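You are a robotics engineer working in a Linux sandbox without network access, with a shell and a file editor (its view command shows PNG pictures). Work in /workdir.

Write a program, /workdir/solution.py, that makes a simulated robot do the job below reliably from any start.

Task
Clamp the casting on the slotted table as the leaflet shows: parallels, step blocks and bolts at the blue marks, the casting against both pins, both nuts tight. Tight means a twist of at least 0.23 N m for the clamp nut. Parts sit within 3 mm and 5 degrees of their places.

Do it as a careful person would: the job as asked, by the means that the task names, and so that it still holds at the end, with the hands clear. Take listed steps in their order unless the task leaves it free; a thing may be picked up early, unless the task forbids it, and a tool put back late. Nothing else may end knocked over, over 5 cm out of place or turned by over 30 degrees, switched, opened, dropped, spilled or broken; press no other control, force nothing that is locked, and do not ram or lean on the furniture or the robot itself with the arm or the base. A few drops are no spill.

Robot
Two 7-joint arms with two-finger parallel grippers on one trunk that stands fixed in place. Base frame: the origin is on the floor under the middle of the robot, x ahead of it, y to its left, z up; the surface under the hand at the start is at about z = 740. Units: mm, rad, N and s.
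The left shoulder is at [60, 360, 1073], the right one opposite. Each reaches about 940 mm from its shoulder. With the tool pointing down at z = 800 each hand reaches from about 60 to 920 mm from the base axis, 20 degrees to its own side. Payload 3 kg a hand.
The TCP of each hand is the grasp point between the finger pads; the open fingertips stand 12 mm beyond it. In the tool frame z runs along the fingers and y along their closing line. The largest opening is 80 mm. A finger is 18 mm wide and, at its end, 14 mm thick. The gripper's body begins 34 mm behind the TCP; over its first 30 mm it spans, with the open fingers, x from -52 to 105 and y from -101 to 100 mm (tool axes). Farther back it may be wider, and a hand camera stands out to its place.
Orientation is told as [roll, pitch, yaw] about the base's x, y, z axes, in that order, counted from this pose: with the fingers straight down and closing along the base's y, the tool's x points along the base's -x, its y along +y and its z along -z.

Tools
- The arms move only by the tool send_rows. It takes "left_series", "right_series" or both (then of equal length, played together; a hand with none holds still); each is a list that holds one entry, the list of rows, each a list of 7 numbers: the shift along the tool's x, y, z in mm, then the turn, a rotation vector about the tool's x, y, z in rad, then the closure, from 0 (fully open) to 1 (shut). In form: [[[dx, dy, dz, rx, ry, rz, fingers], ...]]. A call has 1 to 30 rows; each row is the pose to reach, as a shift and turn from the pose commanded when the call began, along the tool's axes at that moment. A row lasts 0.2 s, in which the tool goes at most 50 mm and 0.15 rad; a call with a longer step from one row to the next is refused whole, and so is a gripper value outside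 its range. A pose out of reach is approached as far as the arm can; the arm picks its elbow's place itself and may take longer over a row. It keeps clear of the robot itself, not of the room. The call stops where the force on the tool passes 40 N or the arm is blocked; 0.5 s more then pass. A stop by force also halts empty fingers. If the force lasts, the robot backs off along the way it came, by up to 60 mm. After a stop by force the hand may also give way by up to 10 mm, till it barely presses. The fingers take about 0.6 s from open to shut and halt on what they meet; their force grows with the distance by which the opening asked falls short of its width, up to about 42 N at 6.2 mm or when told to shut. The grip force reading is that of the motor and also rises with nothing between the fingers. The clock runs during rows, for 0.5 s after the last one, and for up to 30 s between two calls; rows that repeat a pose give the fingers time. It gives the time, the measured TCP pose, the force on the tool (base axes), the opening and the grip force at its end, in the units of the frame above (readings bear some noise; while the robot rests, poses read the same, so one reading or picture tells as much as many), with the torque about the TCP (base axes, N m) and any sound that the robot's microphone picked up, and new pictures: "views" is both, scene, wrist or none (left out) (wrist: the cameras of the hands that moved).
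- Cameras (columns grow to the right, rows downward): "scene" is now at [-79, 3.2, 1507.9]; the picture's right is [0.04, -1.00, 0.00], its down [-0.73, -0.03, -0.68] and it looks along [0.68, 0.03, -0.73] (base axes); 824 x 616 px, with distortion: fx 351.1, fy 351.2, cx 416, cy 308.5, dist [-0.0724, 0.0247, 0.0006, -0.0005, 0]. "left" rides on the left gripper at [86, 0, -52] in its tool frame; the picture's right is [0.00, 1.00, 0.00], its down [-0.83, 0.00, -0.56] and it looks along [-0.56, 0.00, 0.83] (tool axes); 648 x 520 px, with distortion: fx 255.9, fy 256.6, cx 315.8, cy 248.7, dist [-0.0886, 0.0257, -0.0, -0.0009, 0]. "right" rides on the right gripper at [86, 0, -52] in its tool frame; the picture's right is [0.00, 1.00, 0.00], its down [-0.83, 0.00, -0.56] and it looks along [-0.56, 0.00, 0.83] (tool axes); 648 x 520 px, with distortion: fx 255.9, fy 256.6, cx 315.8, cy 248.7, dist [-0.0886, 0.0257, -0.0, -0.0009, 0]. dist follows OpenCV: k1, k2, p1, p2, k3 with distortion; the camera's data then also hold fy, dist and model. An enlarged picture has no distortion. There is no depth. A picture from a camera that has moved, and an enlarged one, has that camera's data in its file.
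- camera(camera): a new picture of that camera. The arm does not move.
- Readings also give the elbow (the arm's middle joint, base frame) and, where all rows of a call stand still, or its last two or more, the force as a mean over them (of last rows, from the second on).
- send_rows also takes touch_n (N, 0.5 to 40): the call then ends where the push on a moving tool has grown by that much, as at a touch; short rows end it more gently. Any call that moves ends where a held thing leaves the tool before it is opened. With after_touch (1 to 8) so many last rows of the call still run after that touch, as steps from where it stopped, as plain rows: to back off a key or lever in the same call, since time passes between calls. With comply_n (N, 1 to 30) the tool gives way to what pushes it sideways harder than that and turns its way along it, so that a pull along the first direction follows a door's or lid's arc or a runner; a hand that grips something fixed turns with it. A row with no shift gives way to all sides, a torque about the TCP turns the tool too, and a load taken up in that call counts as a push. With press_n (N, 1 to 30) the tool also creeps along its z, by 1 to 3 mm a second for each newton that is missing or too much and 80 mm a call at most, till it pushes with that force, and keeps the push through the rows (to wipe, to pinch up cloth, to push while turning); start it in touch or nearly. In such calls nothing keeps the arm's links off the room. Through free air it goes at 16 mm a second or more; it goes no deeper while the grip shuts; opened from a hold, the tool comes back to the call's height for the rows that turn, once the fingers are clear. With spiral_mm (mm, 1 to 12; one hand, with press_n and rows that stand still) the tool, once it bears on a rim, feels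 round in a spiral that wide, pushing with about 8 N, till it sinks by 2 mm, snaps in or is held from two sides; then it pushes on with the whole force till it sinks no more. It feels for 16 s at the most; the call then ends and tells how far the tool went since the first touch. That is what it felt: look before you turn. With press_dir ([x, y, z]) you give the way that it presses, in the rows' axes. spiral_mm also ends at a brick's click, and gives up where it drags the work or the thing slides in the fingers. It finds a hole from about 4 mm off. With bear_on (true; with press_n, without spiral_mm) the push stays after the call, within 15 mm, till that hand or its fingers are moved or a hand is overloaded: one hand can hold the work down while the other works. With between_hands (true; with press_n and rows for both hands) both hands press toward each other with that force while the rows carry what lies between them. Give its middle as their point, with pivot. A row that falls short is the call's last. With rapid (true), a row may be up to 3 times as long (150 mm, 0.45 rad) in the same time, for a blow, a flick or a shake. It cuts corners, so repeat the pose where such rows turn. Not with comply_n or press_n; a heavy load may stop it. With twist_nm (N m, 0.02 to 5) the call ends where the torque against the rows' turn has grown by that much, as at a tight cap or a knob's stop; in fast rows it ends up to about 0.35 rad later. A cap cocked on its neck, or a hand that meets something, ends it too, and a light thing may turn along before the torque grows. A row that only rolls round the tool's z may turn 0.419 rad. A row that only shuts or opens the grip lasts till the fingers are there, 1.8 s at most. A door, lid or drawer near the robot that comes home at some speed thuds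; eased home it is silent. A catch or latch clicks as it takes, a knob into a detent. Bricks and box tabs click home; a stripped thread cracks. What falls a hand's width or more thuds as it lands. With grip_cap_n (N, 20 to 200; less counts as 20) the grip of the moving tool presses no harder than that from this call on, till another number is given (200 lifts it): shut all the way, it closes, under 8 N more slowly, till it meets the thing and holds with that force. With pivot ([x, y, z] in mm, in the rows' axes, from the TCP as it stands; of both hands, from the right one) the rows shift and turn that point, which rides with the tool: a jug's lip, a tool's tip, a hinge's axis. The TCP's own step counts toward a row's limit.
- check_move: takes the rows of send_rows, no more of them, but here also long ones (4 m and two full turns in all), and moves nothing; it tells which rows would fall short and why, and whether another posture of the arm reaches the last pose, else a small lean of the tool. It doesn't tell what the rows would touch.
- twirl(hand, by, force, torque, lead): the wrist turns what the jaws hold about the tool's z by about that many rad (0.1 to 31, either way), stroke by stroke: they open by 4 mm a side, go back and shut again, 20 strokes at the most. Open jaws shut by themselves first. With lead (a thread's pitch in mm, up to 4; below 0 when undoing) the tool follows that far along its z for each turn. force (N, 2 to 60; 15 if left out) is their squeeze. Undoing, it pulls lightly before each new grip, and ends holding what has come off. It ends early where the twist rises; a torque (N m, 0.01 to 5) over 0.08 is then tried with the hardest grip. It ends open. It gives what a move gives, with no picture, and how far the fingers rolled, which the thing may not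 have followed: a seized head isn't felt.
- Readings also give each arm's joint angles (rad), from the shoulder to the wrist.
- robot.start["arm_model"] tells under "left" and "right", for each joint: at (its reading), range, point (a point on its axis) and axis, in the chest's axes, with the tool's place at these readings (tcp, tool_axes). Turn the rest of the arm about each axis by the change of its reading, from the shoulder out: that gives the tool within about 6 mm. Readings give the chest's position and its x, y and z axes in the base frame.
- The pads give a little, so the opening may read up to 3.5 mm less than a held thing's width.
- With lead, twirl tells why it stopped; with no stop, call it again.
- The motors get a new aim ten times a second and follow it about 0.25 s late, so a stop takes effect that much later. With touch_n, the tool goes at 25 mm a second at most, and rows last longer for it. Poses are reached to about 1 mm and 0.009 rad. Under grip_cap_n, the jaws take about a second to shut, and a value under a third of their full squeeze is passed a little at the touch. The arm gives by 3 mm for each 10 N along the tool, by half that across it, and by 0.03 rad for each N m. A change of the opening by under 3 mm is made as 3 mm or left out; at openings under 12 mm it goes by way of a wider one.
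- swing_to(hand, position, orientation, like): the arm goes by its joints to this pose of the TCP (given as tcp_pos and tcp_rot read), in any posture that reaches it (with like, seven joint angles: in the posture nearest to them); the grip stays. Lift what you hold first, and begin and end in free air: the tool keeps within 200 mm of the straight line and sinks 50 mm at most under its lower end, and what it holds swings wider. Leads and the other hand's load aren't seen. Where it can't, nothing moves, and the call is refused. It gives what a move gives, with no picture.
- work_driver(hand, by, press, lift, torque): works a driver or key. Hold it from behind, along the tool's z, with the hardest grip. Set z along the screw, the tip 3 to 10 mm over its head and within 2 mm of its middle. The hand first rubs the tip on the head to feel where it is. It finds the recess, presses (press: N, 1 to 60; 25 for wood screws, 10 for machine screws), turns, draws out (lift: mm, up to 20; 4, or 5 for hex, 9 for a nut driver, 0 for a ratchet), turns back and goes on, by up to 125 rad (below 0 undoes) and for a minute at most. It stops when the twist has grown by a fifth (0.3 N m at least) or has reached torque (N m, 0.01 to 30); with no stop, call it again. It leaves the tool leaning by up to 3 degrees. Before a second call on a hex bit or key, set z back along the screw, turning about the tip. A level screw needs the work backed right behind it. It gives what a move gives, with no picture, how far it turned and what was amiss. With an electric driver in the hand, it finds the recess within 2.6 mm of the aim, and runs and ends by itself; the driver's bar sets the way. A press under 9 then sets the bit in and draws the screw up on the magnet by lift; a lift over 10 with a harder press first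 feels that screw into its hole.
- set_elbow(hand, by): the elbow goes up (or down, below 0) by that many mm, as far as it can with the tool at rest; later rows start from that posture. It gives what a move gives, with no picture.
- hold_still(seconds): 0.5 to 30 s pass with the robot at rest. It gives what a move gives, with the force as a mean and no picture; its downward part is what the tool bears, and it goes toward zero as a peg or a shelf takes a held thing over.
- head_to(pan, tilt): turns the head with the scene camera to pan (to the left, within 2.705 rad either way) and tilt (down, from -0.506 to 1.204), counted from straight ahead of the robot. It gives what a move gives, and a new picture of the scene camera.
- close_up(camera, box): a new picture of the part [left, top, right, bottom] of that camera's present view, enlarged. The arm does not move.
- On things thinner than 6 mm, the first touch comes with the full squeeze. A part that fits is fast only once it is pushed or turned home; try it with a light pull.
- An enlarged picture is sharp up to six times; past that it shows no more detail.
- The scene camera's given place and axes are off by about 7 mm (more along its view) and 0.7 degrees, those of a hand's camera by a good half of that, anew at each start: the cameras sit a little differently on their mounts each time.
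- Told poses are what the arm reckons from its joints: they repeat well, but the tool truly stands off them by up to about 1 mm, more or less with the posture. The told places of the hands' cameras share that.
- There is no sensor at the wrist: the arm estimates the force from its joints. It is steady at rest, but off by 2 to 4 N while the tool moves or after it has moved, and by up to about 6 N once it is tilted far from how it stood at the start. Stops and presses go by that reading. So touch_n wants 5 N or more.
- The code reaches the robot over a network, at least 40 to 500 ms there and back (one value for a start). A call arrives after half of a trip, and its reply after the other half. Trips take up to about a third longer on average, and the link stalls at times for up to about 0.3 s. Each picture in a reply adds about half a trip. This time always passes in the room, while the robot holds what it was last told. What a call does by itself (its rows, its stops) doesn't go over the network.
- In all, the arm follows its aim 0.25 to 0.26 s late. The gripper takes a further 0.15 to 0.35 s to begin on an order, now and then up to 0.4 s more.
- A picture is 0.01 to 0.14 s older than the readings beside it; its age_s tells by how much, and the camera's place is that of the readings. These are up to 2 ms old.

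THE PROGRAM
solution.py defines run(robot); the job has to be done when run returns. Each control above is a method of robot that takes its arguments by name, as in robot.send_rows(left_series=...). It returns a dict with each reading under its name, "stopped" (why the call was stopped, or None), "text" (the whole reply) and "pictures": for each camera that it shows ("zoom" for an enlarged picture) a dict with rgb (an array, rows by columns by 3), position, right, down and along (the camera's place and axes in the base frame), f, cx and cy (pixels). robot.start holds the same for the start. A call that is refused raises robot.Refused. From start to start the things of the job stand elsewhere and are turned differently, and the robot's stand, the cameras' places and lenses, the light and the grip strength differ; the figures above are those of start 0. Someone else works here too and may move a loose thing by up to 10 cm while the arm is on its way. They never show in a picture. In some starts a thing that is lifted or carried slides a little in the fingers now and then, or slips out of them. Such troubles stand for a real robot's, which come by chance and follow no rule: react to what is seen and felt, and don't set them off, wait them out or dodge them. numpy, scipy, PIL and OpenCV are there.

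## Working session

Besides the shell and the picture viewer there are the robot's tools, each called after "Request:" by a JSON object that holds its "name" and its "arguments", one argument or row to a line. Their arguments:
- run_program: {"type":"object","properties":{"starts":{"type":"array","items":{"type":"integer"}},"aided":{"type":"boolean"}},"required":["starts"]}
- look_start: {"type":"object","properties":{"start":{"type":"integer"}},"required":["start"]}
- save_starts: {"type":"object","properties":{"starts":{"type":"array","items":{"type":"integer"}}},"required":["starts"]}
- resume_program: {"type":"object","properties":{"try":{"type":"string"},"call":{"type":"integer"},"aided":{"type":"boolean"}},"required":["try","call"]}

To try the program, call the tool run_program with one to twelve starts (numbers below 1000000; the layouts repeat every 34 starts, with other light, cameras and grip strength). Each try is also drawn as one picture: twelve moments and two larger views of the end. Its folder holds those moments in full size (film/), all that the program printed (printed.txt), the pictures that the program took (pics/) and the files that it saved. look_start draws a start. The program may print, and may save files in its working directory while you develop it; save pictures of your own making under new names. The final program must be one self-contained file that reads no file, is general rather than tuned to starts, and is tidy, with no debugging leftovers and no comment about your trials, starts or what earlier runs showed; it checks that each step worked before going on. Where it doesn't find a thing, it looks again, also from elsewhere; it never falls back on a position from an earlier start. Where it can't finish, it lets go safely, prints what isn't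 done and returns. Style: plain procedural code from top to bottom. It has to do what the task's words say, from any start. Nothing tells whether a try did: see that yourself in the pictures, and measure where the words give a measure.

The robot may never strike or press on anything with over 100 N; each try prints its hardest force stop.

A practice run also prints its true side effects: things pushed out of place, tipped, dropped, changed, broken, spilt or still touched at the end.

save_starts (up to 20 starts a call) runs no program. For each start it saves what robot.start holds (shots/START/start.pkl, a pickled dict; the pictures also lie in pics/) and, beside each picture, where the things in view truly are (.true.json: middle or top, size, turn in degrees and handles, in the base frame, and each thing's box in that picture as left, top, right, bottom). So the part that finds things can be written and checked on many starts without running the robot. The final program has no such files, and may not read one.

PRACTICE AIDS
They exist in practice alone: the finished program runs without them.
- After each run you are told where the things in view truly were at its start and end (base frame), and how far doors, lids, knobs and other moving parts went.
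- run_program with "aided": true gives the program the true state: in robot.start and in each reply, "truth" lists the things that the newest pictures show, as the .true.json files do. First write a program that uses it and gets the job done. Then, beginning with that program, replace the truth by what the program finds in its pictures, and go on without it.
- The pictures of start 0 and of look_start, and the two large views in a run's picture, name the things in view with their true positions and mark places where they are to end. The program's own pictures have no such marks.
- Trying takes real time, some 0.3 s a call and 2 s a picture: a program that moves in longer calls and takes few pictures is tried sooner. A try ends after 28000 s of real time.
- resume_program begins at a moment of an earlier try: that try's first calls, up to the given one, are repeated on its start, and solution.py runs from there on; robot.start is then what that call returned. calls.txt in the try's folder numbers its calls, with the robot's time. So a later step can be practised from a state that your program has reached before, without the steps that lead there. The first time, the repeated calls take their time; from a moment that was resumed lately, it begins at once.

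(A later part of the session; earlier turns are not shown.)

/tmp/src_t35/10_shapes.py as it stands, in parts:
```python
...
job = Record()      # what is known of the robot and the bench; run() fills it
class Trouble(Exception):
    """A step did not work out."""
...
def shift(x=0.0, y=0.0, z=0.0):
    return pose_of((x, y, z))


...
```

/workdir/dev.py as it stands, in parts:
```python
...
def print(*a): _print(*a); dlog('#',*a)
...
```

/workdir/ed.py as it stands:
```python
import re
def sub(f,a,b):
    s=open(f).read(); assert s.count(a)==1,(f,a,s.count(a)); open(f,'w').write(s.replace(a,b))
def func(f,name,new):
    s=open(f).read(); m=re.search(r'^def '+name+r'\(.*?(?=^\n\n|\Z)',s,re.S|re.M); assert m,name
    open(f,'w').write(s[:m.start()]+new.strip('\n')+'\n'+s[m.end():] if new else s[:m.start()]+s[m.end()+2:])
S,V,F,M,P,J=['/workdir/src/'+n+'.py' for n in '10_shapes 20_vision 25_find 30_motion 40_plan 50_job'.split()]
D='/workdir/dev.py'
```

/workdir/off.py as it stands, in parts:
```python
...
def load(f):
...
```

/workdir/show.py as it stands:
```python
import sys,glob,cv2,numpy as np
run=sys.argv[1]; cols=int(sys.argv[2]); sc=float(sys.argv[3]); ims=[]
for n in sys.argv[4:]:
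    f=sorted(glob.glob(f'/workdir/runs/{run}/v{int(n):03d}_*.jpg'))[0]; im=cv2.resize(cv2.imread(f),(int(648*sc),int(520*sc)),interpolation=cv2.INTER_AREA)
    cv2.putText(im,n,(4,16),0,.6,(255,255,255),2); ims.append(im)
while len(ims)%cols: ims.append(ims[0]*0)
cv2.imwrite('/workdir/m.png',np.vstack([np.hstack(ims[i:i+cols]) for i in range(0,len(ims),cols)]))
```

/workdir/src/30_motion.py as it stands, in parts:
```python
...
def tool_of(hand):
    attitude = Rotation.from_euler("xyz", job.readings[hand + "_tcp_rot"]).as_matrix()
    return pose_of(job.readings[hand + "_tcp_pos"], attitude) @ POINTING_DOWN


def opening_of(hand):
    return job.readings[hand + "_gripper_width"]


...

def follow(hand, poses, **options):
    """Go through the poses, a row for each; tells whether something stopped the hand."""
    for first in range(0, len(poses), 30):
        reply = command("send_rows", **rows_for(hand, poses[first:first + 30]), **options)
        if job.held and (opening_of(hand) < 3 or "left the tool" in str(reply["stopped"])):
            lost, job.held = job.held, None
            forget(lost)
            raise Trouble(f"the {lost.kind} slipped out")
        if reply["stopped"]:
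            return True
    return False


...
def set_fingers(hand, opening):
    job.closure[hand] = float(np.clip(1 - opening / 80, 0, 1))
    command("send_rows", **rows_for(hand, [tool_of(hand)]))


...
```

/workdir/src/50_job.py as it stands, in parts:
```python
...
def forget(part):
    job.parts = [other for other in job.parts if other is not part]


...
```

Request:
{"name": "run_program", "arguments": {
  "starts": [55,76,77,78,79,80,82,83,84,85],
  "aided": true
}}

```text
start 55: the program ran to its end; ended at 1264 s after 717 calls; force stops 0; side effects: none; picture: runs/031_start55/film.png
truly, at the start (base frame, mm): slotted table middle [711.0, 140.0, 756.0], turned -84.0 degrees; aluminium casting middle [804.0, 529.0, 763.0], turned -16.0 degrees; stop pin middle [679.0, 496.0, 775.0], turned 72.0 degrees; tee bolt middle [604.0, 442.0, 796.0], turned -97.0 degrees; steel parallel middle [794.0, -195.0, 761.0], turned 91.0 degrees; step block middle [771.0, 306.0, 773.0], turned -64.0 degrees; strap clamp middle [711.0, 449.0, 766.0], turned -97.0 degrees; clamp washer middle [680.0, 352.0, 762.0], turned -97.0 degrees; stop pin middle [494.0, -206.0, 763.0], turned -1.0 degrees; tee bolt middle [577.0, -182.0, 796.0], turned -81.0 degrees; steel parallel middle [743.0, -176.0, 761.0], turned -81.0 degrees; step block middle [740.0, -63.0, 773.0], turned 44.0 degrees; strap clamp middle [684.0, -185.0, 766.0], turned -81.0 degrees; clamp washer middle [649.0, -90.0, 762.0], turned -81.0 degrees; clamp nut middle [555.0, 356.0, 760.0], turned -156.0 degrees; clamp nut middle [588.0, -65.0, 760.0], turned 180.0 degrees
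truly, at the end (base frame, mm): slotted table middle [711.0, 140.0, 756.0], turned -84.0 degrees; aluminium casting middle [711.0, 141.0, 806.0], turned -84.0 degrees; stop pin middle [741.0, 173.0, 783.0], turned 74.0 degrees; tee bolt middle [703.0, 200.0, 798.0], turned -90.0 degrees; step block middle [688.0, 238.0, 793.0], turned -84.0 degrees; strap clamp middle [703.0, 208.0, 820.0], turned 95.0 degrees; clamp washer middle [704.0, 200.0, 829.0], turned -91.0 degrees; stop pin middle [747.0, 114.0, 783.0], turned 51.0 degrees; tee bolt middle [716.0, 80.0, 798.0], turned -89.0 degrees; steel parallel middle [696.0, 139.0, 781.0], turned -84.0 degrees; step block middle [709.0, 40.0, 793.0], turned -84.0 degrees; strap clamp middle [716.0, 71.0, 820.0], turned -83.0 degrees; clamp washer middle [715.0, 80.0, 829.0], turned -75.0 degrees; clamp nut middle [703.0, 200.0, 840.0], turned -25.0 degrees; clamp nut middle [716.0, 80.0, 840.0], turned -14.0 degrees; clamp parts board middle [701.0, 405.0, 752.0], turned -97.0 degrees
The casting is clamped.

start 76: the program ran to its end; ended at 1657 s after 902 calls; force stops 0; side effects: none; picture: runs/031_start76/film.png
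truly, at the start (base frame, mm): slotted table middle [759.0, -84.0, 756.0], turned -106.0 degrees; aluminium casting middle [901.0, 228.0, 767.0], turned -144.0 degrees; stop pin middle [569.0, 249.0, 763.0], turned -121.0 degrees; tee bolt middle [655.0, 217.0, 796.0], turned -85.0 degrees; steel parallel middle [879.0, -424.0, 749.0], turned 158.0 degrees; step block middle [901.0, 113.0, 773.0], turned 90.0 degrees; strap clamp middle [758.0, 247.0, 766.0], turned -85.0 degrees; clamp washer middle [747.0, 145.0, 762.0], turned -85.0 degrees; stop pin middle [676.0, -507.0, 763.0], turned 169.0 degrees; tee bolt middle [599.0, -381.0, 796.0], turned -89.0 degrees; steel parallel middle [799.0, -399.0, 761.0], turned -93.0 degrees; step block middle [743.0, -326.0, 773.0], turned -63.0 degrees; strap clamp middle [705.0, -400.0, 766.0], turned -89.0 degrees; clamp washer middle [683.0, -300.0, 762.0], turned -89.0 degrees; clamp nut middle [566.0, 127.0, 748.0], turned -146.0 degrees; clamp nut middle [622.0, -309.0, 760.0], turned -175.0 degrees
truly, at the end (base frame, mm): slotted table middle [759.0, -84.0, 756.0], turned -106.0 degrees; aluminium casting middle [760.0, -84.0, 806.0], turned -106.0 degrees; stop pin middle [800.0, -64.0, 783.0], turned 173.0 degrees; tee bolt middle [777.0, -26.0, 798.0], turned -112.0 degrees; steel parallel middle [746.0, -79.0, 781.0], turned 73.0 degrees; step block middle [777.0, 14.0, 793.0], turned -106.0 degrees; strap clamp middle [780.0, -19.0, 820.0], turned 73.0 degrees; clamp washer middle [778.0, -26.0, 829.0], turned -107.0 degrees; stop pin middle [783.0, -122.0, 783.0], turned 164.0 degrees; tee bolt middle [743.0, -141.0, 798.0], turned -112.0 degrees; steel parallel middle [773.0, -87.0, 781.0], turned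 -106.0 degrees; step block middle [721.0, -175.0, 793.0], turned -106.0 degrees; strap clamp middle [740.0, -150.0, 820.0], turned -107.0 degrees; clamp washer middle [743.0, -141.0, 829.0], turned -83.0 degrees; clamp nut middle [777.0, -26.0, 840.0], turned -35.0 degrees; clamp nut middle [743.0, -141.0, 840.0], turned -12.0 degrees
Mishap: the parallel slipped out.
Mishap: the parallel is not where it was.
The casting is clamped.

start 77: the program ran to its end; ended at 1368 s after 766 calls; force stops 0; side effects: none; picture: runs/031_start77/film.png
truly, at the start (base frame, mm): slotted table middle [686.0, -87.0, 756.0], turned -85.0 degrees; aluminium casting middle [742.0, 275.0, 768.0], turned -116.0 degrees; stop pin middle [611.0, 360.0, 763.0], turned 35.0 degrees; tee bolt middle [547.0, 237.0, 796.0], turned -89.0 degrees; steel parallel middle [820.0, -467.0, 749.0], turned -143.0 degrees; step block middle [755.0, 165.0, 773.0], turned 23.0 degrees; strap clamp middle [652.0, 259.0, 766.0], turned -89.0 degrees; clamp washer middle [633.0, 158.0, 762.0], turned -89.0 degrees; stop pin middle [568.0, -436.0, 775.0], turned -88.0 degrees; tee bolt middle [557.0, -385.0, 796.0], turned -100.0 degrees; steel parallel middle [716.0, -433.0, 761.0], turned -100.0 degrees; step block middle [743.0, -240.0, 752.0], turned 8.0 degrees; strap clamp middle [657.0, -423.0, 766.0], turned -100.0 degrees; clamp washer middle [654.0, -321.0, 762.0], turned -100.0 degrees; clamp nut middle [532.0, 189.0, 760.0], turned 77.0 degrees; clamp nut middle [558.0, -208.0, 748.0], turned 3.0 degrees
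truly, at the end (base frame, mm): slotted table middle [686.0, -87.0, 756.0], turned -85.0 degrees; aluminium casting middle [687.0, -87.0, 806.0], turned -85.0 degrees; stop pin middle [717.0, -55.0, 783.0], turned 5.0 degrees; tee bolt middle [682.0, -27.0, 798.0], turned -91.0 degrees; steel parallel middle [700.0, -86.0, 781.0], turned -86.0 degrees; step block middle [667.0, 11.0, 793.0], turned -86.0 degrees; strap clamp middle [681.0, -19.0, 820.0], turned 95.0 degrees; clamp washer middle [682.0, -27.0, 829.0], turned -104.0 degrees; stop pin middle [722.0, -115.0, 783.0], turned -63.0 degrees; tee bolt middle [690.0, -147.0, 798.0], turned -91.0 degrees; steel parallel middle [672.0, -89.0, 781.0], turned -85.0 degrees; step block middle [682.0, -188.0, 793.0], turned -86.0 degrees; strap clamp middle [692.0, -156.0, 820.0], turned -85.0 degrees; clamp washer middle [691.0, -147.0, 829.0], turned -91.0 degrees; clamp nut middle [682.0, -28.0, 840.0], turned 166.0 degrees; clamp nut middle [690.0, -147.0, 840.0], turned 141.0 degrees
Mishap: the block is not where it was.
The casting is clamped.

start 78: the program ran to its end; ended at 2567 s after 1027 calls; force stops 0; side effects: clamping block1 on the floor; picture: runs/031_start78/film.png
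truly, at the start (base frame, mm): slotted table middle [677.0, -10.0, 756.0], turned -83.0 degrees; aluminium casting middle [753.0, 334.0, 768.0], turned 27.0 degrees; stop pin middle [545.0, 387.0, 763.0], turned 47.0 degrees; tee bolt middle [550.0, 267.0, 796.0], turned -89.0 degrees; steel parallel middle [866.0, -370.0, 756.0], turned -167.0 degrees; step block middle [787.0, 180.0, 773.0], turned 39.0 degrees; strap clamp middle [655.0, 288.0, 766.0], turned -89.0 degrees; clamp washer middle [636.0, 188.0, 762.0], turned -89.0 degrees; stop pin middle [635.0, -391.0, 775.0], turned 143.0 degrees; tee bolt middle [605.0, -316.0, 796.0], turned -98.0 degrees; steel parallel middle [759.0, -381.0, 761.0], turned 117.0 degrees; step block middle [778.0, -271.0, 773.0], turned -131.0 degrees; strap clamp middle [706.0, -351.0, 766.0], turned -98.0 degrees; clamp washer middle [701.0, -249.0, 762.0], turned -98.0 degrees; clamp nut middle [540.0, 188.0, 760.0], turned -173.0 degrees; clamp nut middle [512.0, -304.0, 748.0], turned -159.0 degrees
truly, at the end (base frame, mm): slotted table middle [677.0, -10.0, 756.0], turned -83.0 degrees; aluminium casting middle [679.0, -9.0, 806.0], turned -83.0 degrees; stop pin middle [707.0, 24.0, 783.0], turned 52.0 degrees; tee bolt middle [670.0, 49.0, 797.0], turned -83.0 degrees; steel parallel middle [663.0, -13.0, 781.0], turned -82.0 degrees; step block middle [679.0, -109.0, 793.0], turned -82.0 degrees; strap clamp middle [655.0, 288.0, 766.0], turned -89.0 degrees; clamp washer middle [636.0, 188.0, 762.0], turned -89.0 degrees; stop pin middle [715.0, -36.0, 783.0], turned 165.0 degrees; tee bolt middle [685.0, -70.0, 797.0], turned -85.0 degrees; steel parallel middle [693.0, -7.0, 781.0], turned -80.0 degrees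; step block middle [485.0, -112.0, 14.0], turned -26.0 degrees; strap clamp middle [706.0, -351.0, 766.0], turned -98.0 degrees; clamp washer middle [701.0, -249.0, 762.0], turned -98.0 degrees; clamp nut middle [540.0, 188.0, 760.0], turned -173.0 degrees; clamp nut middle [512.0, -304.0, 748.0], turned -159.0 degrees
Mishap: the block slipped out.
Mishap: the right hand was stopped on its way.
Mishap: no block was found.
Mishap: no block was found.
Mishap: no block was found.
Mishap: no block was found.
Giving up: too many mishaps.
Not done: the left step block is not in its place; the left strap is not in its place; the right strap is not in its place; the right washer is not in its place; the left washer is not in its place; the right nut is not in its place; the left nut is not in its place.

start 79: the program ran to its end; ended at 1304 s after 722 calls; force stops 0; side effects: none; picture: runs/031_start79/film.png
truly, at the start (base frame, mm): slotted table middle [728.0, 99.0, 756.0], turned -94.0 degrees; aluminium casting middle [798.0, 528.0, 768.0], turned 67.0 degrees; stop pin middle [550.0, 566.0, 763.0], turned 116.0 degrees; tee bolt middle [603.0, 446.0, 796.0], turned -90.0 degrees; steel parallel middle [813.0, -288.0, 761.0], turned -98.0 degrees; step block middle [823.0, 432.0, 773.0], turned 98.0 degrees; strap clamp middle [707.0, 467.0, 766.0], turned -90.0 degrees; clamp washer middle [688.0, 367.0, 762.0], turned -90.0 degrees; stop pin middle [648.0, -261.0, 775.0], turned -15.0 degrees; tee bolt middle [610.0, -203.0, 796.0], turned -98.0 degrees; steel parallel middle [744.0, -264.0, 761.0], turned 76.0 degrees; step block middle [821.0, -155.0, 773.0], turned -53.0 degrees; strap clamp middle [711.0, -238.0, 766.0],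 turned -98.0 degrees; clamp washer middle [705.0, -136.0, 762.0], turned -98.0 degrees; clamp nut middle [502.0, 369.0, 748.0], turned -100.0 degrees; clamp nut middle [586.0, -41.0, 748.0], turned -135.0 degrees
truly, at the end (base frame, mm): slotted table middle [728.0, 99.0, 756.0], turned -94.0 degrees; aluminium casting middle [729.0, 98.0, 806.0], turned -93.0 degrees; stop pin middle [763.0, 127.0, 783.0], turned 87.0 degrees; tee bolt middle [732.0, 159.0, 798.0], turned -99.0 degrees; step block middle [723.0, 198.0, 793.0], turned -94.0 degrees; strap clamp middle [732.0, 167.0, 820.0], turned 85.0 degrees; clamp washer middle [732.0, 159.0, 829.0], turned -115.0 degrees; stop pin middle [760.0, 67.0, 783.0], turned 42.0 degrees; tee bolt middle [724.0, 39.0, 798.0], turned -99.0 degrees; steel parallel middle [713.0, 100.0, 781.0], turned 87.0 degrees; step block middle [709.0, 1.0, 793.0], turned -93.0 degrees; strap clamp middle [723.0, 29.0, 820.0], turned -92.0 degrees; clamp washer middle [723.0, 40.0, 829.0], turned -70.0 degrees; clamp nut middle [732.0, 158.0, 840.0], turned 11.0 degrees; clamp nut middle [724.0, 39.0, 840.0], turned 14.0 degrees; clamp parts board middle [703.0, 422.0, 752.0], turned -90.0 degrees
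The casting is clamped.

start 80: the program ran to its end; ended at 1509 s after 850 calls; force stops 0; side effects: none; picture: runs/031_start80/film.png
truly, at the start (base frame, mm): slotted table middle [693.0, -13.0, 756.0], turned -114.0 degrees; aluminium casting middle [748.0, 415.0, 765.0], turned 154.0 degrees; stop pin middle [621.0, 386.0, 775.0], turned 25.0 degrees; tee bolt middle [555.0, 300.0, 796.0], turned -86.0 degrees; steel parallel middle [725.0, -431.0, 761.0], turned -109.0 degrees; step block middle [743.0, 249.0, 773.0], turned 91.0 degrees; strap clamp middle [659.0, 327.0, 766.0], turned -86.0 degrees; clamp washer middle [645.0, 226.0, 762.0], turned -86.0 degrees; stop pin middle [438.0, -400.0, 763.0], turned 162.0 degrees; tee bolt middle [532.0, -344.0, 796.0], turned -109.0 degrees; steel parallel middle [682.0, -416.0, 761.0], turned -109.0 degrees; step block middle [777.0, -231.0, 752.0], turned -60.0 degrees; strap clamp middle [625.0, -397.0, 766.0], turned -109.0 degrees; clamp washer middle [639.0, -296.0, 762.0], turned -109.0 degrees; clamp nut middle [571.0, 176.0, 760.0], turned 97.0 degrees; clamp nut middle [545.0, -269.0, 760.0], turned -30.0 degrees
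truly, at the end (base frame, mm): slotted table middle [693.0, -13.0, 756.0], turned -114.0 degrees; aluminium casting middle [693.0, -13.0, 806.0], turned 67.0 degrees; stop pin middle [711.0, -53.0, 783.0], turned -1.0 degrees; tee bolt middle [717.0, 42.0, 798.0], turned -119.0 degrees; step block middle [722.0, 82.0, 793.0], turned -114.0 degrees; strap clamp middle [720.0, 49.0, 820.0], turned 65.0 degrees; clamp washer middle [717.0, 42.0, 829.0], turned -69.0 degrees; stop pin middle [735.0, 2.0, 783.0], turned 157.0 degrees; tee bolt middle [669.0, -68.0, 798.0], turned -119.0 degrees; steel parallel middle [679.0, -7.0, 781.0], turned -114.0 degrees; step block middle [642.0, -98.0, 793.0], turned -113.0 degrees; strap clamp middle [666.0, -77.0, 820.0], turned -113.0 degrees; clamp washer middle [669.0, -68.0, 829.0], turned -76.0 degrees; clamp nut middle [717.0, 42.0, 840.0], turned -141.0 degrees; clamp nut middle [669.0, -68.0, 840.0], turned 115.0 degrees; clamp parts board middle [635.0, -353.0, 752.0], turned -109.0 degrees
Mishap: the block is not where it was.
The casting is clamped.

start 82: the program ran to its end; ended at 1615 s after 869 calls; force stops 0; side effects: none; picture: runs/031_start82/film.png
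truly, at the start (base frame, mm): slotted table middle [738.0, -19.0, 756.0], turned -114.0 degrees; aluminium casting middle [885.0, 382.0, 764.0], turned 62.0 degrees; stop pin middle [616.0, 403.0, 763.0], turned -27.0 degrees; tee bolt middle [620.0, 306.0, 796.0], turned -90.0 degrees; steel parallel middle [852.0, -338.0, 745.0], turned -89.0 degrees; step block middle [877.0, 202.0, 761.0], turned -2.0 degrees; strap clamp middle [725.0, 326.0, 766.0], turned -90.0 degrees; clamp washer middle [706.0, 226.0, 762.0], turned -90.0 degrees; stop pin middle [683.0, -470.0, 763.0], turned 154.0 degrees; tee bolt middle [601.0, -356.0, 796.0], turned -86.0 degrees; steel parallel middle [767.0, -365.0, 761.0], turned -86.0 degrees; step block middle [764.0, -194.0, 769.0], turned -33.0 degrees; strap clamp middle [707.0, -369.0, 766.0], turned -86.0 degrees; clamp washer middle [681.0, -270.0, 762.0], turned -86.0 degrees; clamp nut middle [605.0, 251.0, 760.0], turned 36.0 degrees; clamp nut middle [612.0, -303.0, 760.0], turned 15.0 degrees
truly, at the end (base frame, mm): slotted table middle [738.0, -19.0, 756.0], turned -114.0 degrees; aluminium casting middle [738.0, -20.0, 806.0], turned 66.0 degrees; stop pin middle [780.0, -5.0, 783.0], turned -28.0 degrees; tee bolt middle [761.0, 36.0, 798.0], turned -120.0 degrees; steel parallel middle [725.0, -14.0, 781.0], turned -114.0 degrees; step block middle [767.0, 76.0, 793.0], turned -114.0 degrees; strap clamp middle [766.0, 45.0, 820.0], turned 65.0 degrees; clamp washer middle [762.0, 36.0, 829.0], turned -117.0 degrees; stop pin middle [756.0, -60.0, 783.0], turned 179.0 degrees; tee bolt middle [714.0, -74.0, 798.0], turned -29.0 degrees; step block middle [686.0, -105.0, 793.0], turned -114.0 degrees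; strap clamp middle [709.0, -83.0, 820.0], turned -114.0 degrees; clamp washer middle [714.0, -74.0, 829.0], turned -60.0 degrees; clamp nut middle [761.0, 36.0, 840.0], turned 143.0 degrees; clamp nut middle [714.0, -74.0, 840.0], turned 151.0 degrees; clamp parts board middle [699.0, -324.0, 752.0], turned -86.0 degrees
Mishap: the parallel is not where it was.
Mishap: the left strap does not sit in its place.
The casting is clamped.

start 83: the program ran to its end; ended at 1526 s after 739 calls; force stops 0; side effects: none; picture: runs/031_start83/film.png
truly, at the start (base frame, mm): slotted table middle [683.0, 16.0, 756.0], turned -85.0 degrees; aluminium casting middle [741.0, 365.0, 768.0], turned -92.0 degrees; stop pin middle [607.0, 444.0, 747.0], turned 13.0 degrees; tee bolt middle [550.0, 314.0, 796.0], turned -73.0 degrees; steel parallel middle [698.0, -400.0, 761.0], turned 55.0 degrees; step block middle [785.0, 270.0, 773.0], turned -116.0 degrees; strap clamp middle [645.0, 363.0, 766.0], turned -73.0 degrees; clamp washer middle [655.0, 261.0, 762.0], turned -73.0 degrees; stop pin middle [550.0, -355.0, 775.0], turned 5.0 degrees; tee bolt middle [539.0, -271.0, 796.0], turned -114.0 degrees; steel parallel middle [674.0, -368.0, 761.0], turned 70.0 degrees; step block middle [715.0, -281.0, 773.0], turned -6.0 degrees; strap clamp middle [628.0, -332.0, 766.0], turned -114.0 degrees; clamp washer middle [649.0, -232.0, 762.0], turned -114.0 degrees; clamp nut middle [519.0, 249.0, 754.0], turned 170.0 degrees; clamp nut middle [547.0, -209.0, 760.0], turned 130.0 degrees
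truly, at the end (base frame, mm): slotted table middle [683.0, 16.0, 756.0], turned -85.0 degrees; aluminium casting middle [683.0, 15.0, 806.0], turned -85.0 degrees; stop pin middle [714.0, 49.0, 783.0], turned 90.0 degrees; tee bolt middle [679.0, 76.0, 798.0], turned -91.0 degrees; steel parallel middle [698.0, 17.0, 781.0], turned 94.0 degrees; step block middle [664.0, 114.0, 793.0], turned -85.0 degrees; strap clamp middle [678.0, 84.0, 820.0], turned 94.0 degrees; clamp washer middle [678.0, 76.0, 829.0], turned -132.0 degrees; stop pin middle [719.0, -11.0, 783.0], turned 50.0 degrees; tee bolt middle [688.0, -44.0, 798.0], turned -91.0 degrees; steel parallel middle [667.0, 15.0, 781.0], turned 95.0 degrees; step block middle [679.0, -84.0, 793.0], turned -86.0 degrees; strap clamp middle [689.0, -53.0, 820.0], turned -85.0 degrees; clamp washer middle [688.0, -44.0, 829.0], turned -115.0 degrees; clamp nut middle [679.0, 76.0, 840.0], turned -89.0 degrees; clamp nut middle [688.0, -44.0, 840.0], turned -102.0 degrees
The casting is clamped.

start 84: the program ran to its end; ended at 1302 s after 719 calls; force stops 0; side effects: none; picture: runs/031_start84/film.png
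truly, at the start (base frame, mm): slotted table middle [673.0, 40.0, 756.0], turned -103.0 degrees; aluminium casting middle [709.0, 397.0, 768.0], turned 136.0 degrees; stop pin middle [575.0, 452.0, 763.0], turned 60.0 degrees; tee bolt middle [510.0, 336.0, 796.0], turned -93.0 degrees; steel parallel middle [808.0, -280.0, 745.0], turned 92.0 degrees; step block middle [718.0, 293.0, 773.0], turned -20.0 degrees; strap clamp middle [615.0, 351.0, 766.0], turned -93.0 degrees; clamp washer middle [591.0, 252.0, 762.0], turned -93.0 degrees; stop pin middle [563.0, -366.0, 775.0], turned -126.0 degrees; tee bolt middle [541.0, -333.0, 796.0], turned -77.0 degrees; steel parallel middle [707.0, -315.0, 761.0], turned -77.0 degrees; step block middle [698.0, -172.0, 773.0], turned 161.0 degrees; strap clamp middle [648.0, -328.0, 766.0], turned -77.0 degrees; clamp washer middle [606.0, -236.0, 762.0], turned -77.0 degrees; clamp nut middle [512.0, 298.0, 760.0], turned 78.0 degrees; clamp nut middle [545.0, -172.0, 748.0], turned 41.0 degrees
truly, at the end (base frame, mm): slotted table middle [673.0, 40.0, 756.0], turned -103.0 degrees; aluminium casting middle [674.0, 40.0, 806.0], turned 77.0 degrees; stop pin middle [712.0, 62.0, 783.0], turned 32.0 degrees; tee bolt middle [685.0, 99.0, 798.0], turned -108.0 degrees; steel parallel middle [658.0, 44.0, 781.0], turned -103.0 degrees; step block middle [684.0, 140.0, 793.0], turned -103.0 degrees; strap clamp middle [687.0, 107.0, 820.0], turned 77.0 degrees; clamp washer middle [685.0, 99.0, 829.0], turned -109.0 degrees; stop pin middle [699.0, 4.0, 783.0], turned -73.0 degrees; tee bolt middle [661.0, -18.0, 798.0], turned -18.0 degrees; step block middle [640.0, -54.0, 793.0], turned -103.0 degrees; strap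 clamp middle [659.0, -27.0, 820.0], turned -102.0 degrees; clamp washer middle [660.0, -19.0, 829.0], turned -79.0 degrees; clamp nut middle [685.0, 99.0, 840.0], turned -117.0 degrees; clamp nut middle [661.0, -18.0, 840.0], turned 123.0 degrees; clamp parts board middle [608.0, 306.0, 752.0], turned -93.0 degrees
The casting is clamped.

start 85: the program ran to its end; ended at 1281 s after 715 calls; force stops 0; side effects: none; picture: runs/031_start85/film.png
truly, at the start (base frame, mm): slotted table middle [658.0, -34.0, 756.0], turned -76.0 degrees; aluminium casting middle [790.0, 368.0, 764.0], turned -70.0 degrees; stop pin middle [584.0, 379.0, 763.0], turned -50.0 degrees; tee bolt middle [535.0, 273.0, 796.0], turned -90.0 degrees; steel parallel middle [798.0, -419.0, 758.0], turned 134.0 degrees; step block middle [761.0, 165.0, 773.0], turned -38.0 degrees; strap clamp middle [640.0, 293.0, 766.0], turned -90.0 degrees; clamp washer middle [620.0, 193.0, 762.0], turned -90.0 degrees; stop pin middle [460.0, -364.0, 763.0], turned 87.0 degrees; tee bolt middle [551.0, -355.0, 796.0], turned -97.0 degrees; steel parallel middle [712.0, -397.0, 761.0], turned -97.0 degrees; step block middle [725.0, -313.0, 773.0], turned -98.0 degrees; strap clamp middle [653.0, -389.0, 766.0], turned -97.0 degrees; clamp washer middle [646.0, -287.0, 762.0], turned -97.0 degrees; clamp nut middle [555.0, 217.0, 760.0], turned -37.0 degrees; clamp nut middle [534.0, -257.0, 760.0], turned -74.0 degrees
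truly, at the end (base frame, mm): slotted table middle [658.0, -34.0, 756.0], turned -77.0 degrees; aluminium casting middle [659.0, -34.0, 806.0], turned -76.0 degrees; stop pin middle [684.0, 3.0, 783.0], turned -77.0 degrees; tee bolt middle [644.0, 24.0, 798.0], turned -82.0 degrees; steel parallel middle [673.0, -32.0, 781.0], turned -76.0 degrees; step block middle [624.0, 61.0, 793.0], turned -76.0 degrees; strap clamp middle [642.0, 33.0, 820.0], turned 104.0 degrees; clamp washer middle [644.0, 24.0, 829.0], turned -143.0 degrees; stop pin middle [698.0, -55.0, 783.0], turned 104.0 degrees; tee bolt middle [673.0, -92.0, 798.0], turned -82.0 degrees; steel parallel middle [643.0, -38.0, 781.0], turned -76.0 degrees; step block middle [670.0, -134.0, 793.0], turned -76.0 degrees; strap clamp middle [674.0, -101.0, 820.0], turned -77.0 degrees; clamp washer middle [672.0, -93.0, 829.0], turned -82.0 degrees; clamp nut middle [644.0, 24.0, 840.0], turned 96.0 degrees; clamp nut middle [673.0, -92.0, 840.0], turned 72.0 degrees
The casting is clamped.
```

```bash
cd /workdir && cp -r src src_bak31 && n=$(grep -n "STEP right step block" runs/031_start78/dev.txt | head -1 | cut -d: -f1) && sed -n "$n,+42p" runs/031_start78/dev.txt | cut -c1-230
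```

```text
[275 615s] ==== STEP right step block
[283 624s] stock v54 1.0s washer0.65 strap0.82 block0.87 | block err [1.1 0.6 0. ] tilt 0.0/0 dyaw 0.7
[284 627s] plan block 3.4s right cost 5.2 w 36 open 48 at [ 6.   0.  28.4] lean 0/0
[287 630s]   pick_up v56 block 0.93 err [ 1.8  1.1 -0.3] tilt 0.2/0 dyaw 0.3
[287 630s]   pick_up v56 block 0.93 err [ 1.8  1.1 -0.3] tilt 0.2/0 dyaw 0.3
[292 636s] STOP send_rows stopped in row 7 (right hand): the held thing left the tool; the commanded pose is now the measured one
[292 636s] # Mishap: the block slipped out.
[293 638s] == survey [ 784.6 -273.4  740. ]
[299 647s] stock v57 1.7s washer0.86 strap0.85 
[299 647s] == inspect
[305 658s]   measure_table v60 table 0.77 err [ 0.6  0.2 -0.4] tilt 0.2/0 dyaw 0.5
[305 658s]   sits v59 right bolt True 0.80 [ 0.4 -0.1  0. ] 0.1 true [ 0.6 -0.5  0.5] -2 tilt 0
[305 658s]   measure_table v60 table 0.77 err [ 0.6  0.2 -0.4] tilt 0.2/0 dyaw 0.5
[305 659s]   sits v59 casting True 0.81 [ 2.4  1.3 -0.1] 0.2 true [ 2.1  0.7 -0.6] 0 tilt 0
[305 660s]   measure_table v60 table 0.77 err [ 0.6  0.2 -0.4] tilt 0.2/0 dyaw 0.5
[305 660s]   sits v59 left bolt True 0.75 [ 1.1 -0.  -0. ] 0.1 true [ 0.2 -0.6  0.5] 0 tilt 0
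[305 665s] stock v59 5.5s washer0.86 
[305 704s]   on table block 39s None
[305 723s]   on table nut 19s None
[305 723s] ==== STEP right step block
[307 748s] == survey [ 662.6 -309.9  742. ] 0
[313 759s] stock v61 3.8s washer0.84 strap0.81 
[313 759s] == survey [577.6  -9.9 742. ] 0
[319 774s] stock v63 5.6s washer0.78 strap0.82 nut0.80 
[319 774s] == survey [662.6 290.1 742. ] 0
[327 788s] stock v65 2.3s strap0.87 nut0.79 washer0.88 block0.78 
[333 796s] stock v67 0.8s block0.81 | block err [0.5 0.9 0. ] tilt 0.0/0 dyaw 0.3
[334 799s] plan block 2.5s left cost 8.1 w 36 open 48 at [ 6.  -0.9 30.2] lean 10/10
[337 802s]   pick_up v69 block 0.94 err [ 0.3  0.8 -0.2] tilt 0.3/0 dyaw 0.2
[337 802s]   pick_up v69 block 0.94 err [ 0.3  0.8 -0.2] tilt 0.3/0 dyaw 0.2
[345 820s]   hold v70 0.9s 0.85 moved [-0.6  0.5  0.2] [-0.1  0.3 -0.1] err [ 1.  -1.3  0.3] tilt 0.3/0 dyaw -0.6
[345 821s]   measure_table v70 table 0.90 err [ 1.  -0.4 -0.1] tilt 0.1/0 dyaw 0.4
[351 832s]   lower -0.1
[354 837s]   measure_table v71 table 0.88 err [ 1.3 -0.2 -0.2] tilt 0.1/0 dyaw 0.4
[354 837s]   sits v71 right step block True 0.91 [ 0.6  0.4 -0.1] 0.2 true [1.9 0.5 0. ] 1 tilt 0
[354 837s] ==== STEP left step block
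[356 842s] == survey [662.6 290.1 742. ] 0
[362 849s] stock v72 0.3s strap0.88 nut0.83 washer0.89 
[362 849s] == survey [577.6  -9.9 742. ] 0
[368 858s] stock v74 1.2s washer0.80 strap0.79 nut0.75 washer0.81 nut0.92 
[368 858s] == survey [ 662.6 -309.9  742. ] 0
[376 873s] stock v76 3.0s washer0.84 strap0.81 
[376 873s] == inspect
```

View /workdir/runs/031_start78/film.png

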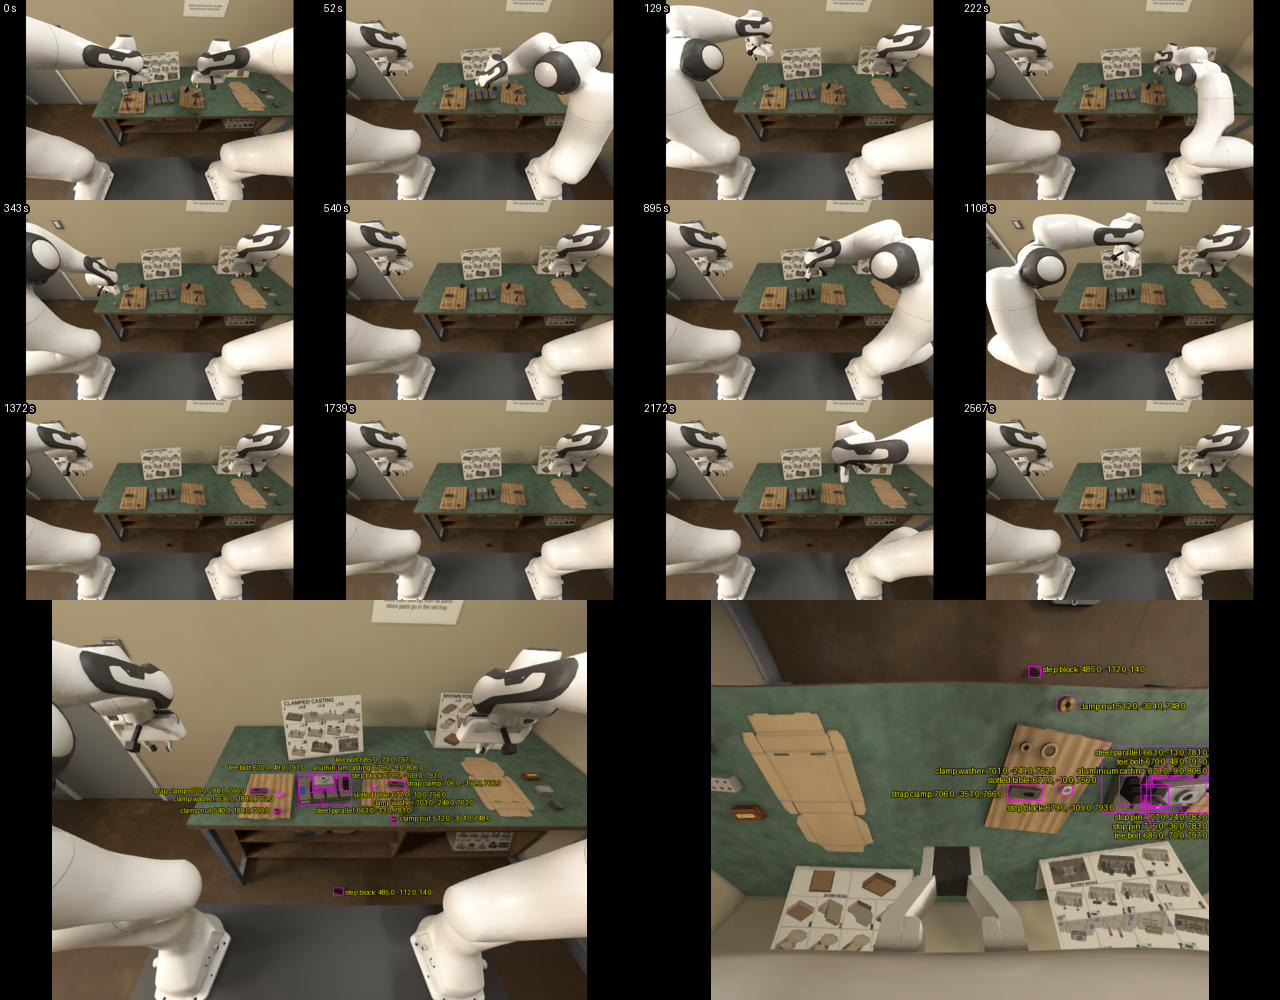

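```bash
cd /workdir && python3 show.py 031_start78 3 0.6 56 57 58 61 63 76; grep -n "STOP\|NOTE" runs/031_start78/dev.txt | cut -c1-200; python3 - <<'E'
import glob,pickle
from off import *
for f in sorted(glob.glob('runs/031_start78/d0[5-9]*_stock.pkl')):
    d=pickle.load(open(f,'rb')); print(f[-14:],[(v['hand'],v['opening']) for v in d['views']])
E
grep -h "left the tool" -B3 runs/0[23]*/dev.txt | grep "pick_up\|hold \|left the tool" | cut -c1-110 | tail -40; grep "sits.*casting" runs/031_start78/dev.txt | head -3;  grep "sits.*pin" runs/031_start78/dev.txt | head -3
```

```text
83:[292 636s] STOP send_rows stopped in row 7 (right hand): the held thing left the tool; the commanded pose is now the measured one
149:[444 1067s] STOP send_rows stopped in row 11 (right hand): the held thing left the tool; the commanded pose is now the measured one
150:[444 1067s] NOTE heard thud
152:[445 1069s] NOTE heard thud
d050_stock.pkl [('right', 22.9), ('right', 22.9)]
d055_stock.pkl [('right', 18.3), ('right', 18.3)]
d058_stock.pkl [('right', 23.8), ('right', 23.8)]
d060_stock.pkl [('right', 23.8), ('right', 23.8)]
d062_stock.pkl [('right', 23.6), ('right', 23.6)]
d064_stock.pkl [('right', 23.6), ('right', 23.6)]
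d066_stock.pkl [('left', 17.6), ('left', 17.6)]
d068_stock.pkl [('left', 17.6), ('left', 17.6)]
d073_stock.pkl [('left', 43.9), ('left', 43.9)]
d075_stock.pkl [('left', 43.9), ('left', 43.9)]
d077_stock.pkl [('right', 23.6), ('right', 23.6)]
d079_stock.pkl [('right', 23.6), ('right', 23.6)]
d081_stock.pkl [('right', 23.6), ('right', 23.6)]
d083_stock.pkl [('left', 43.9), ('left', 43.9)]
d085_stock.pkl [('right', 23.6), ('right', 23.6)]
d087_stock.pkl [('left', 43.9), ('left', 43.9)]
d089_stock.pkl [('right', 23.6), ('right', 23.6)]
d091_stock.pkl [('left', 43.9), ('left', 43.9)]
d093_stock.pkl [('left', 43.9), ('left', 43.9)]
d095_stock.pkl [('right', 23.6), ('right', 23.6)]
d097_stock.pkl [('right', 0.0), ('right', 0.0)]
d099_stock.pkl [('right', 0.0), ('right', 0.0)]
[241 247s]   pick_up v57 pin 0.85 err [ 0.  -0.3  0.3] tilt 0.3/0 dyaw 15.0
[246 251s] STOP send_rows stopped in row 9 (right hand): the held thing left the tool; the commanded pose is n
[271 281s]   pick_up v64 pin 0.85 err [-0.1 -0.1  0.3] tilt 89.8/90 dyaw -0.1
[276 285s] STOP send_rows stopped in row 7 (right hand): the held thing left the tool; the commanded pose is n
[547 654s]   pick_up v115 bolt 0.81 err [ 0.2 -0.  -0.3] tilt 0.2/0 dyaw -2.5
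[552 658s] STOP send_rows stopped in row 9 (left hand): the held thing left the tool; the commanded pose is no
[111 128s]   pick_up v27 pin 0.85 err [-0.7 -0.   0.1] tilt 0.2/0 dyaw 41.4
[117 136s] STOP send_rows stopped in row 6 (right hand): the held thing left the tool; the commanded pose is n
[120 138s]   pick_up v31 parallel 0.94 err [-0.9 -1.   0.1] tilt 0.3/0 dyaw 0.8
[126 144s] STOP send_rows stopped in row 9 (right hand): the held thing left the tool; the commanded pose is n
[430 508s]   pick_up v87 pin 0.87 err [-0.1 -0.7  0.1] tilt 0.1/0 dyaw 38.7
[442 526s] STOP send_rows stopped in row 8 (right hand): the held thing left the tool; the commanded pose is n
[721 896s]   pick_up v134 pin 0.85 err [-0.9 -0.1  0.2] tilt 89.6/90 dyaw 0.3
[729 908s] STOP send_rows stopped in row 6 (right hand): the held thing left the tool; the commanded pose is n
[110 135s]   pick_up v27 pin 0.86 err [-1.1  0.2 -0. ] tilt 0.2/0 dyaw -1.8
[116 140s] STOP send_rows stopped in row 1 (right hand): the held thing left the tool; the commanded pose is n
[204 335s]   hold v43 1.0s 0.73 moved [0.  0.7 8.9] [ 0.1  0.1 -0. ] err [-0.6  0.9  0.9] tilt 0.3/0 dyaw -7.5
[234 396s] STOP send_rows stopped in row 14 (left hand): the held thing left the tool; the commanded pose is n
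[197 305s]   pick_up v44 casting 0.80 err [2.  0.5 0.1] tilt 12.2/13 dyaw -0.0
[203 314s] STOP send_rows stopped in row 8 (left hand): the held thing left the tool; the commanded pose is no
[668 1014s] STOP send_rows stopped in row 10 (left hand): the held thing left the tool; the commanded pose is 
[309 485s]   pick_up v56 block 0.91 err [ 1.1 -0.4 -0.6] tilt 0.2/0 dyaw 0.1
[315 493s] STOP send_rows stopped in row 7 (left hand): the held thing left the tool; the commanded pose is no
[254 401s] STOP send_rows stopped in row 9 (left hand): the held thing left the tool; the commanded pose is no
[66 200s]   pick_up v21 parallel 0.86 err [0.4 0.8 0.3] tilt 0.3/0 dyaw -0.1
[66 200s]   pick_up v21 parallel 0.86 err [0.4 0.8 0.3] tilt 0.3/0 dyaw -0.1
[72 205s] STOP send_rows stopped in row 4 (right hand): the held thing left the tool; the commanded pose is no
[287 630s]   pick_up v56 block 0.93 err [ 1.8  1.1 -0.3] tilt 0.2/0 dyaw 0.3
[287 630s]   pick_up v56 block 0.93 err [ 1.8  1.1 -0.3] tilt 0.2/0 dyaw 0.3
[292 636s] STOP send_rows stopped in row 7 (right hand): the held thing left the tool; the commanded pose is n
[444 1067s] STOP send_rows stopped in row 11 (right hand): the held thing left the tool; the commanded pose is
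[203 491s]   sits v43 casting True 0.85 [ 1.5  0.6 -0.1] 0.3 true [ 2.1  0.7 -0.6] 0 tilt 0
[305 659s]   sits v59 casting True 0.81 [ 2.4  1.3 -0.1] 0.2 true [ 2.1  0.7 -0.6] 0 tilt 0
[382 882s]   sits v78 casting True 0.84 [ 2.   1.2 -0.1] 0.3 true [ 2.1  0.7 -0.6] 0 tilt 0
[142 392s]   sits v33 right pin True 0.79 [ 0.3  0.1 -0. ] 0.0 true [ 0.6 -0.3  0. ] -24 tilt 0
[171 436s]   sits v38 left pin True 0.83 [ 0.5 -0.2 -0. ] 0.1 true [-0.1  0.2  0. ] -43 tilt 0
```

View /workdir/m.png

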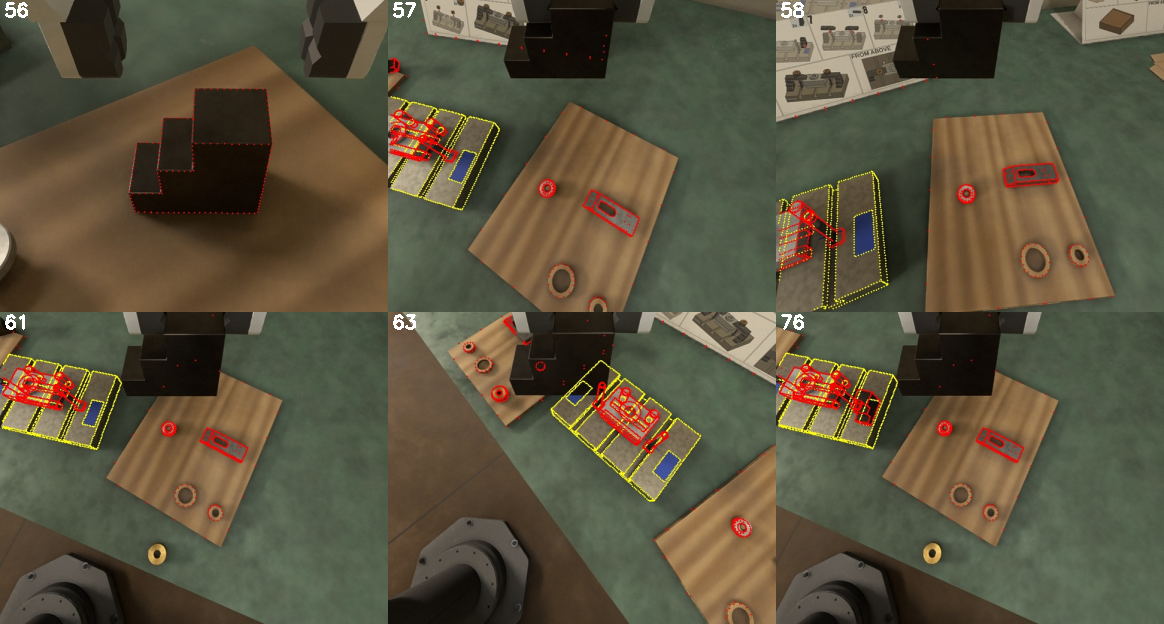

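```bash
cd /workdir && python3 - <<'E'
from ed import *
sub(M,'''def follow(hand, poses, **options):''','''def note_slip(hand):
    """A part that has slipped is either gone, or caught again lower down by a narrower place."""
    set_fingers(hand, 0)
    part, tool = job.held, tool_of(hand)
    job.grip.width, job.hold = opening_of(hand), inv(tool) @ shift(z=-15) @ tool @ job.hold
    if opening_of(hand) < 3:
        job.held = None
        forget(part)
    raise Trouble(f"the {part.kind} slipped")


def follow(hand, poses, **options):''')
sub(M,'''        if job.held and (opening_of(hand) < 3 or "left the tool" in str(reply["stopped"])):
            lost, job.held = job.held, None
            forget(lost)
            raise Trouble(f"the {lost.kind} slipped out")
''','''        if job.held and (opening_of(hand) < job.grip.width - 4.5 or "left the tool" in str(reply["stopped"])):
            note_slip(hand)
''')
E
grep -B14 -A3 "Mishap: the left strap" runs/031_start82/dev.txt | cut -c1-170; echo; grep -A28 "Mishap: the parallel slipped" runs/031_start76/dev.txt | cut -c1-170; python3 - <<'E'
import glob,re,numpy as np,collections
R=collections.defaultdict(list); H=[]
for f in sorted(glob.glob('/workdir/runs/031*/dev.txt')):
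    t=open(f).read()
    for n,a,b in re.findall(r'sits v\d+ (?:left |right |back |front )?(\D+) (?:True|False) \S+ \[(.*?)\] \S+ true \[(.*?)\]',t): R[n].append([float(x) for x in a.split()[:2]+b.split()[:2]])
    H+=[[float(x) for x in a.split()] for a in re.findall(r'moved \[(.*?)\]',t)]
for n,v in R.items(): v=np.array(v); print(n,len(v),v.mean(0).round(1),v.std(0).round(1),np.hypot(v[:,0],v[:,1]).max().round(1),np.hypot(v[:,2],v[:,3]).max().round(1))
print(np.percentile(np.abs(H),[50,90,99],axis=0).round(1))
E
```

```text
[431 730s]   lower 0.4
[434 734s]   measure_table v82 table 0.94 err [ 0.4 -0.1 -0.4] tilt 0.0/0 dyaw -0.1
[434 734s]   sits v82 left step block True 0.86 [-0.2 -1.   0. ] 0.2 true [-0.1 -0.4  0. ] 0 tilt 0
[434 734s] ==== STEP left strap
[442 744s] stock v83 1.5s washer0.71 strap0.89 | strap err [0.2 1.  0.5] tilt 0.0/0 dyaw 0.6
[443 747s] plan strap 2.3s left cost 11.1 w 26 open 38 at [-4.8  0.   9.3] lean 5/5
[446 749s]   pick_up v85 strap 0.86 err [0.6 0.5 0.6] tilt 0.1/0 dyaw 0.4
[446 749s]   pick_up v85 strap 0.86 err [0.6 0.5 0.6] tilt 0.1/0 dyaw 0.4
[454 764s]   hold v86 1.3s 0.83 moved [-0.7  0.2 -0.4] [0.  0.3 0.2] err [ 0.7  0.1 -0.3] tilt 0.6/1 dyaw -0.1
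[454 764s]   measure_table v86 table 0.87 err [-0.1 -0.3 -0.1] tilt 0.0/0 dyaw -0.0
[454 764s]   over_bolt v86 bolt 0.80 err [-0.2 -0.7 -0.5] tilt 0.0/0 dyaw 0.2
[461 778s]   lower 0.1
[464 780s]   measure_table v87 table 0.91 err [-0.3 -0.4 -0.2] tilt 0.2/0 dyaw -0.1
[464 781s]   sits v87 left strap False 0.85 [-2.7  0.1  0. ] 0.1 true [-2.8 -1.3 -0.5] 0 tilt 0
[464 781s] # Mishap: the left strap does not sit in its place.
[465 782s] == survey [761.9  39.3 740. ]
[471 787s] stock v88 0.4s washer0.69 strap0.72 nut0.81 washer0.84 strap0.85 
[471 787s] == inspect

[72 205s] # Mishap: the parallel slipped out.
[73 207s] == survey [ 800.  -416.3  740. ]
[79 217s] stock v22 5.5s block0.78 parallel0.93 pin0.88 strap0.88 nut0.83 washer0.87 bolt0.79 parallel0.90 
[79 217s] == inspect
[85 227s] stock v24 1.2s block0.86 
[85 263s]   on table nut 37s None
[85 263s] ==== STEP back parallel
[93 277s] stock v26 0.4s parallel0.93 | parallel err [0.2 1.2 0.1] tilt 90.0/90 dyaw -0.4
[93 277s] plan parallel 0.2s None
[93 278s] plan parallel 0.2s None
[94 278s] plan parallel 0.8s right cost 22.8 w 76 open 80 at [ 0.  12.4  4. ] lean 35/43
[97 281s]   pick_up v28 parallel 0.89 err [0.3 0.9 0.4] tilt 89.4/90 dyaw 0.1
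[97 281s]   pick_up v28 parallel 0.88 err [0.2 0.9 0.4] tilt 89.4/90 dyaw 0.2
[105 293s]   hold v29 1.0s 0.93 moved [-0.4 -0.1  0. ] [ 0.1  0.6 -0. ] err [-0.3  1.5 -0.8] tilt 168.4/12 dyaw 0.2
[111 299s]   lower -0.8
[113 301s] ==== STEP back parallel
[121 309s] stock v30 0.4s parallel0.89 strap0.88 | parallel err [ 0.1  0.6 -0. ] tilt 0.0/0 dyaw 0.0
[122 311s] plan parallel 2.0s right cost 6.3 w 10 open 22 at [-1.3  0.  16.4] lean 10/10
[125 314s]   pick_up v32 parallel 0.01 err [-21.8 -86.4  -0.1] tilt 0.0/0 dyaw 0.0
[125 314s]   pick_up v32 parallel 0.01 err [-21.8 -86.4  -0.1] tilt 0.0/0 dyaw 0.0
[125 314s] # Mishap: the parallel is not where it was.
[126 316s] == survey [ 798.7 -399.7  740. ]
[132 322s] stock v33 0.7s block0.82 pin0.91 strap0.88 nut0.87 washer0.87 bolt0.79 parallel0.83 
[132 322s] == inspect
[138 328s] stock v35 0.2s block0.85 parallel0.83 
[138 342s]   on table nut 14s None
[138 342s] ==== STEP back parallel
[146 357s] stock v37 0.5s block0.86 parallel0.82 | parallel err [ 0.2  0.8 -0. ] tilt 0.0/0 dyaw -0.6
[147 359s] plan parallel 2.1s right cost 7.5 w 76 open 80 at [ 0.   1.2 15.9] lean 10/10
parallel 23 [-0.1  0.1  0.   0.1] [0.7 0.6 0.7 0.8] 1.9 2.1
pin 21 [0.4 0.  0.2 0. ] [0.2 0.2 0.5 0.5] 0.8 1.3
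casting 36 [1.3 0.5 1.6 0.3] [0.6 0.7 0.7 0.6] 2.7 2.3
bolt 54 [ 0.2 -0.   0.2 -0.3] [0.4 0.3 0.6 0.4] 1.3 1.5
step block 52 [0.5 0.2 0.7 0.2] [0.6 0.5 1.1 0.6] 2.1 2.4
strap 38 [-0.2 -0.3 -0.1 -0.4] [0.9 0.6 1.2 0.6] 2.7 3.1
washer 18 [0.3 0.1 0.  0. ] [0.7 0.5 0.8 0.7] 1.8 1.8
nut 18 [ 0.1  0.  -0.   0. ] [0.9 0.2 1.1 0.5] 1.7 1.8
[[0.3 0.2 0.4]
 [0.9 0.7 1.1]
 [2.2 1.1 2.5]]
```

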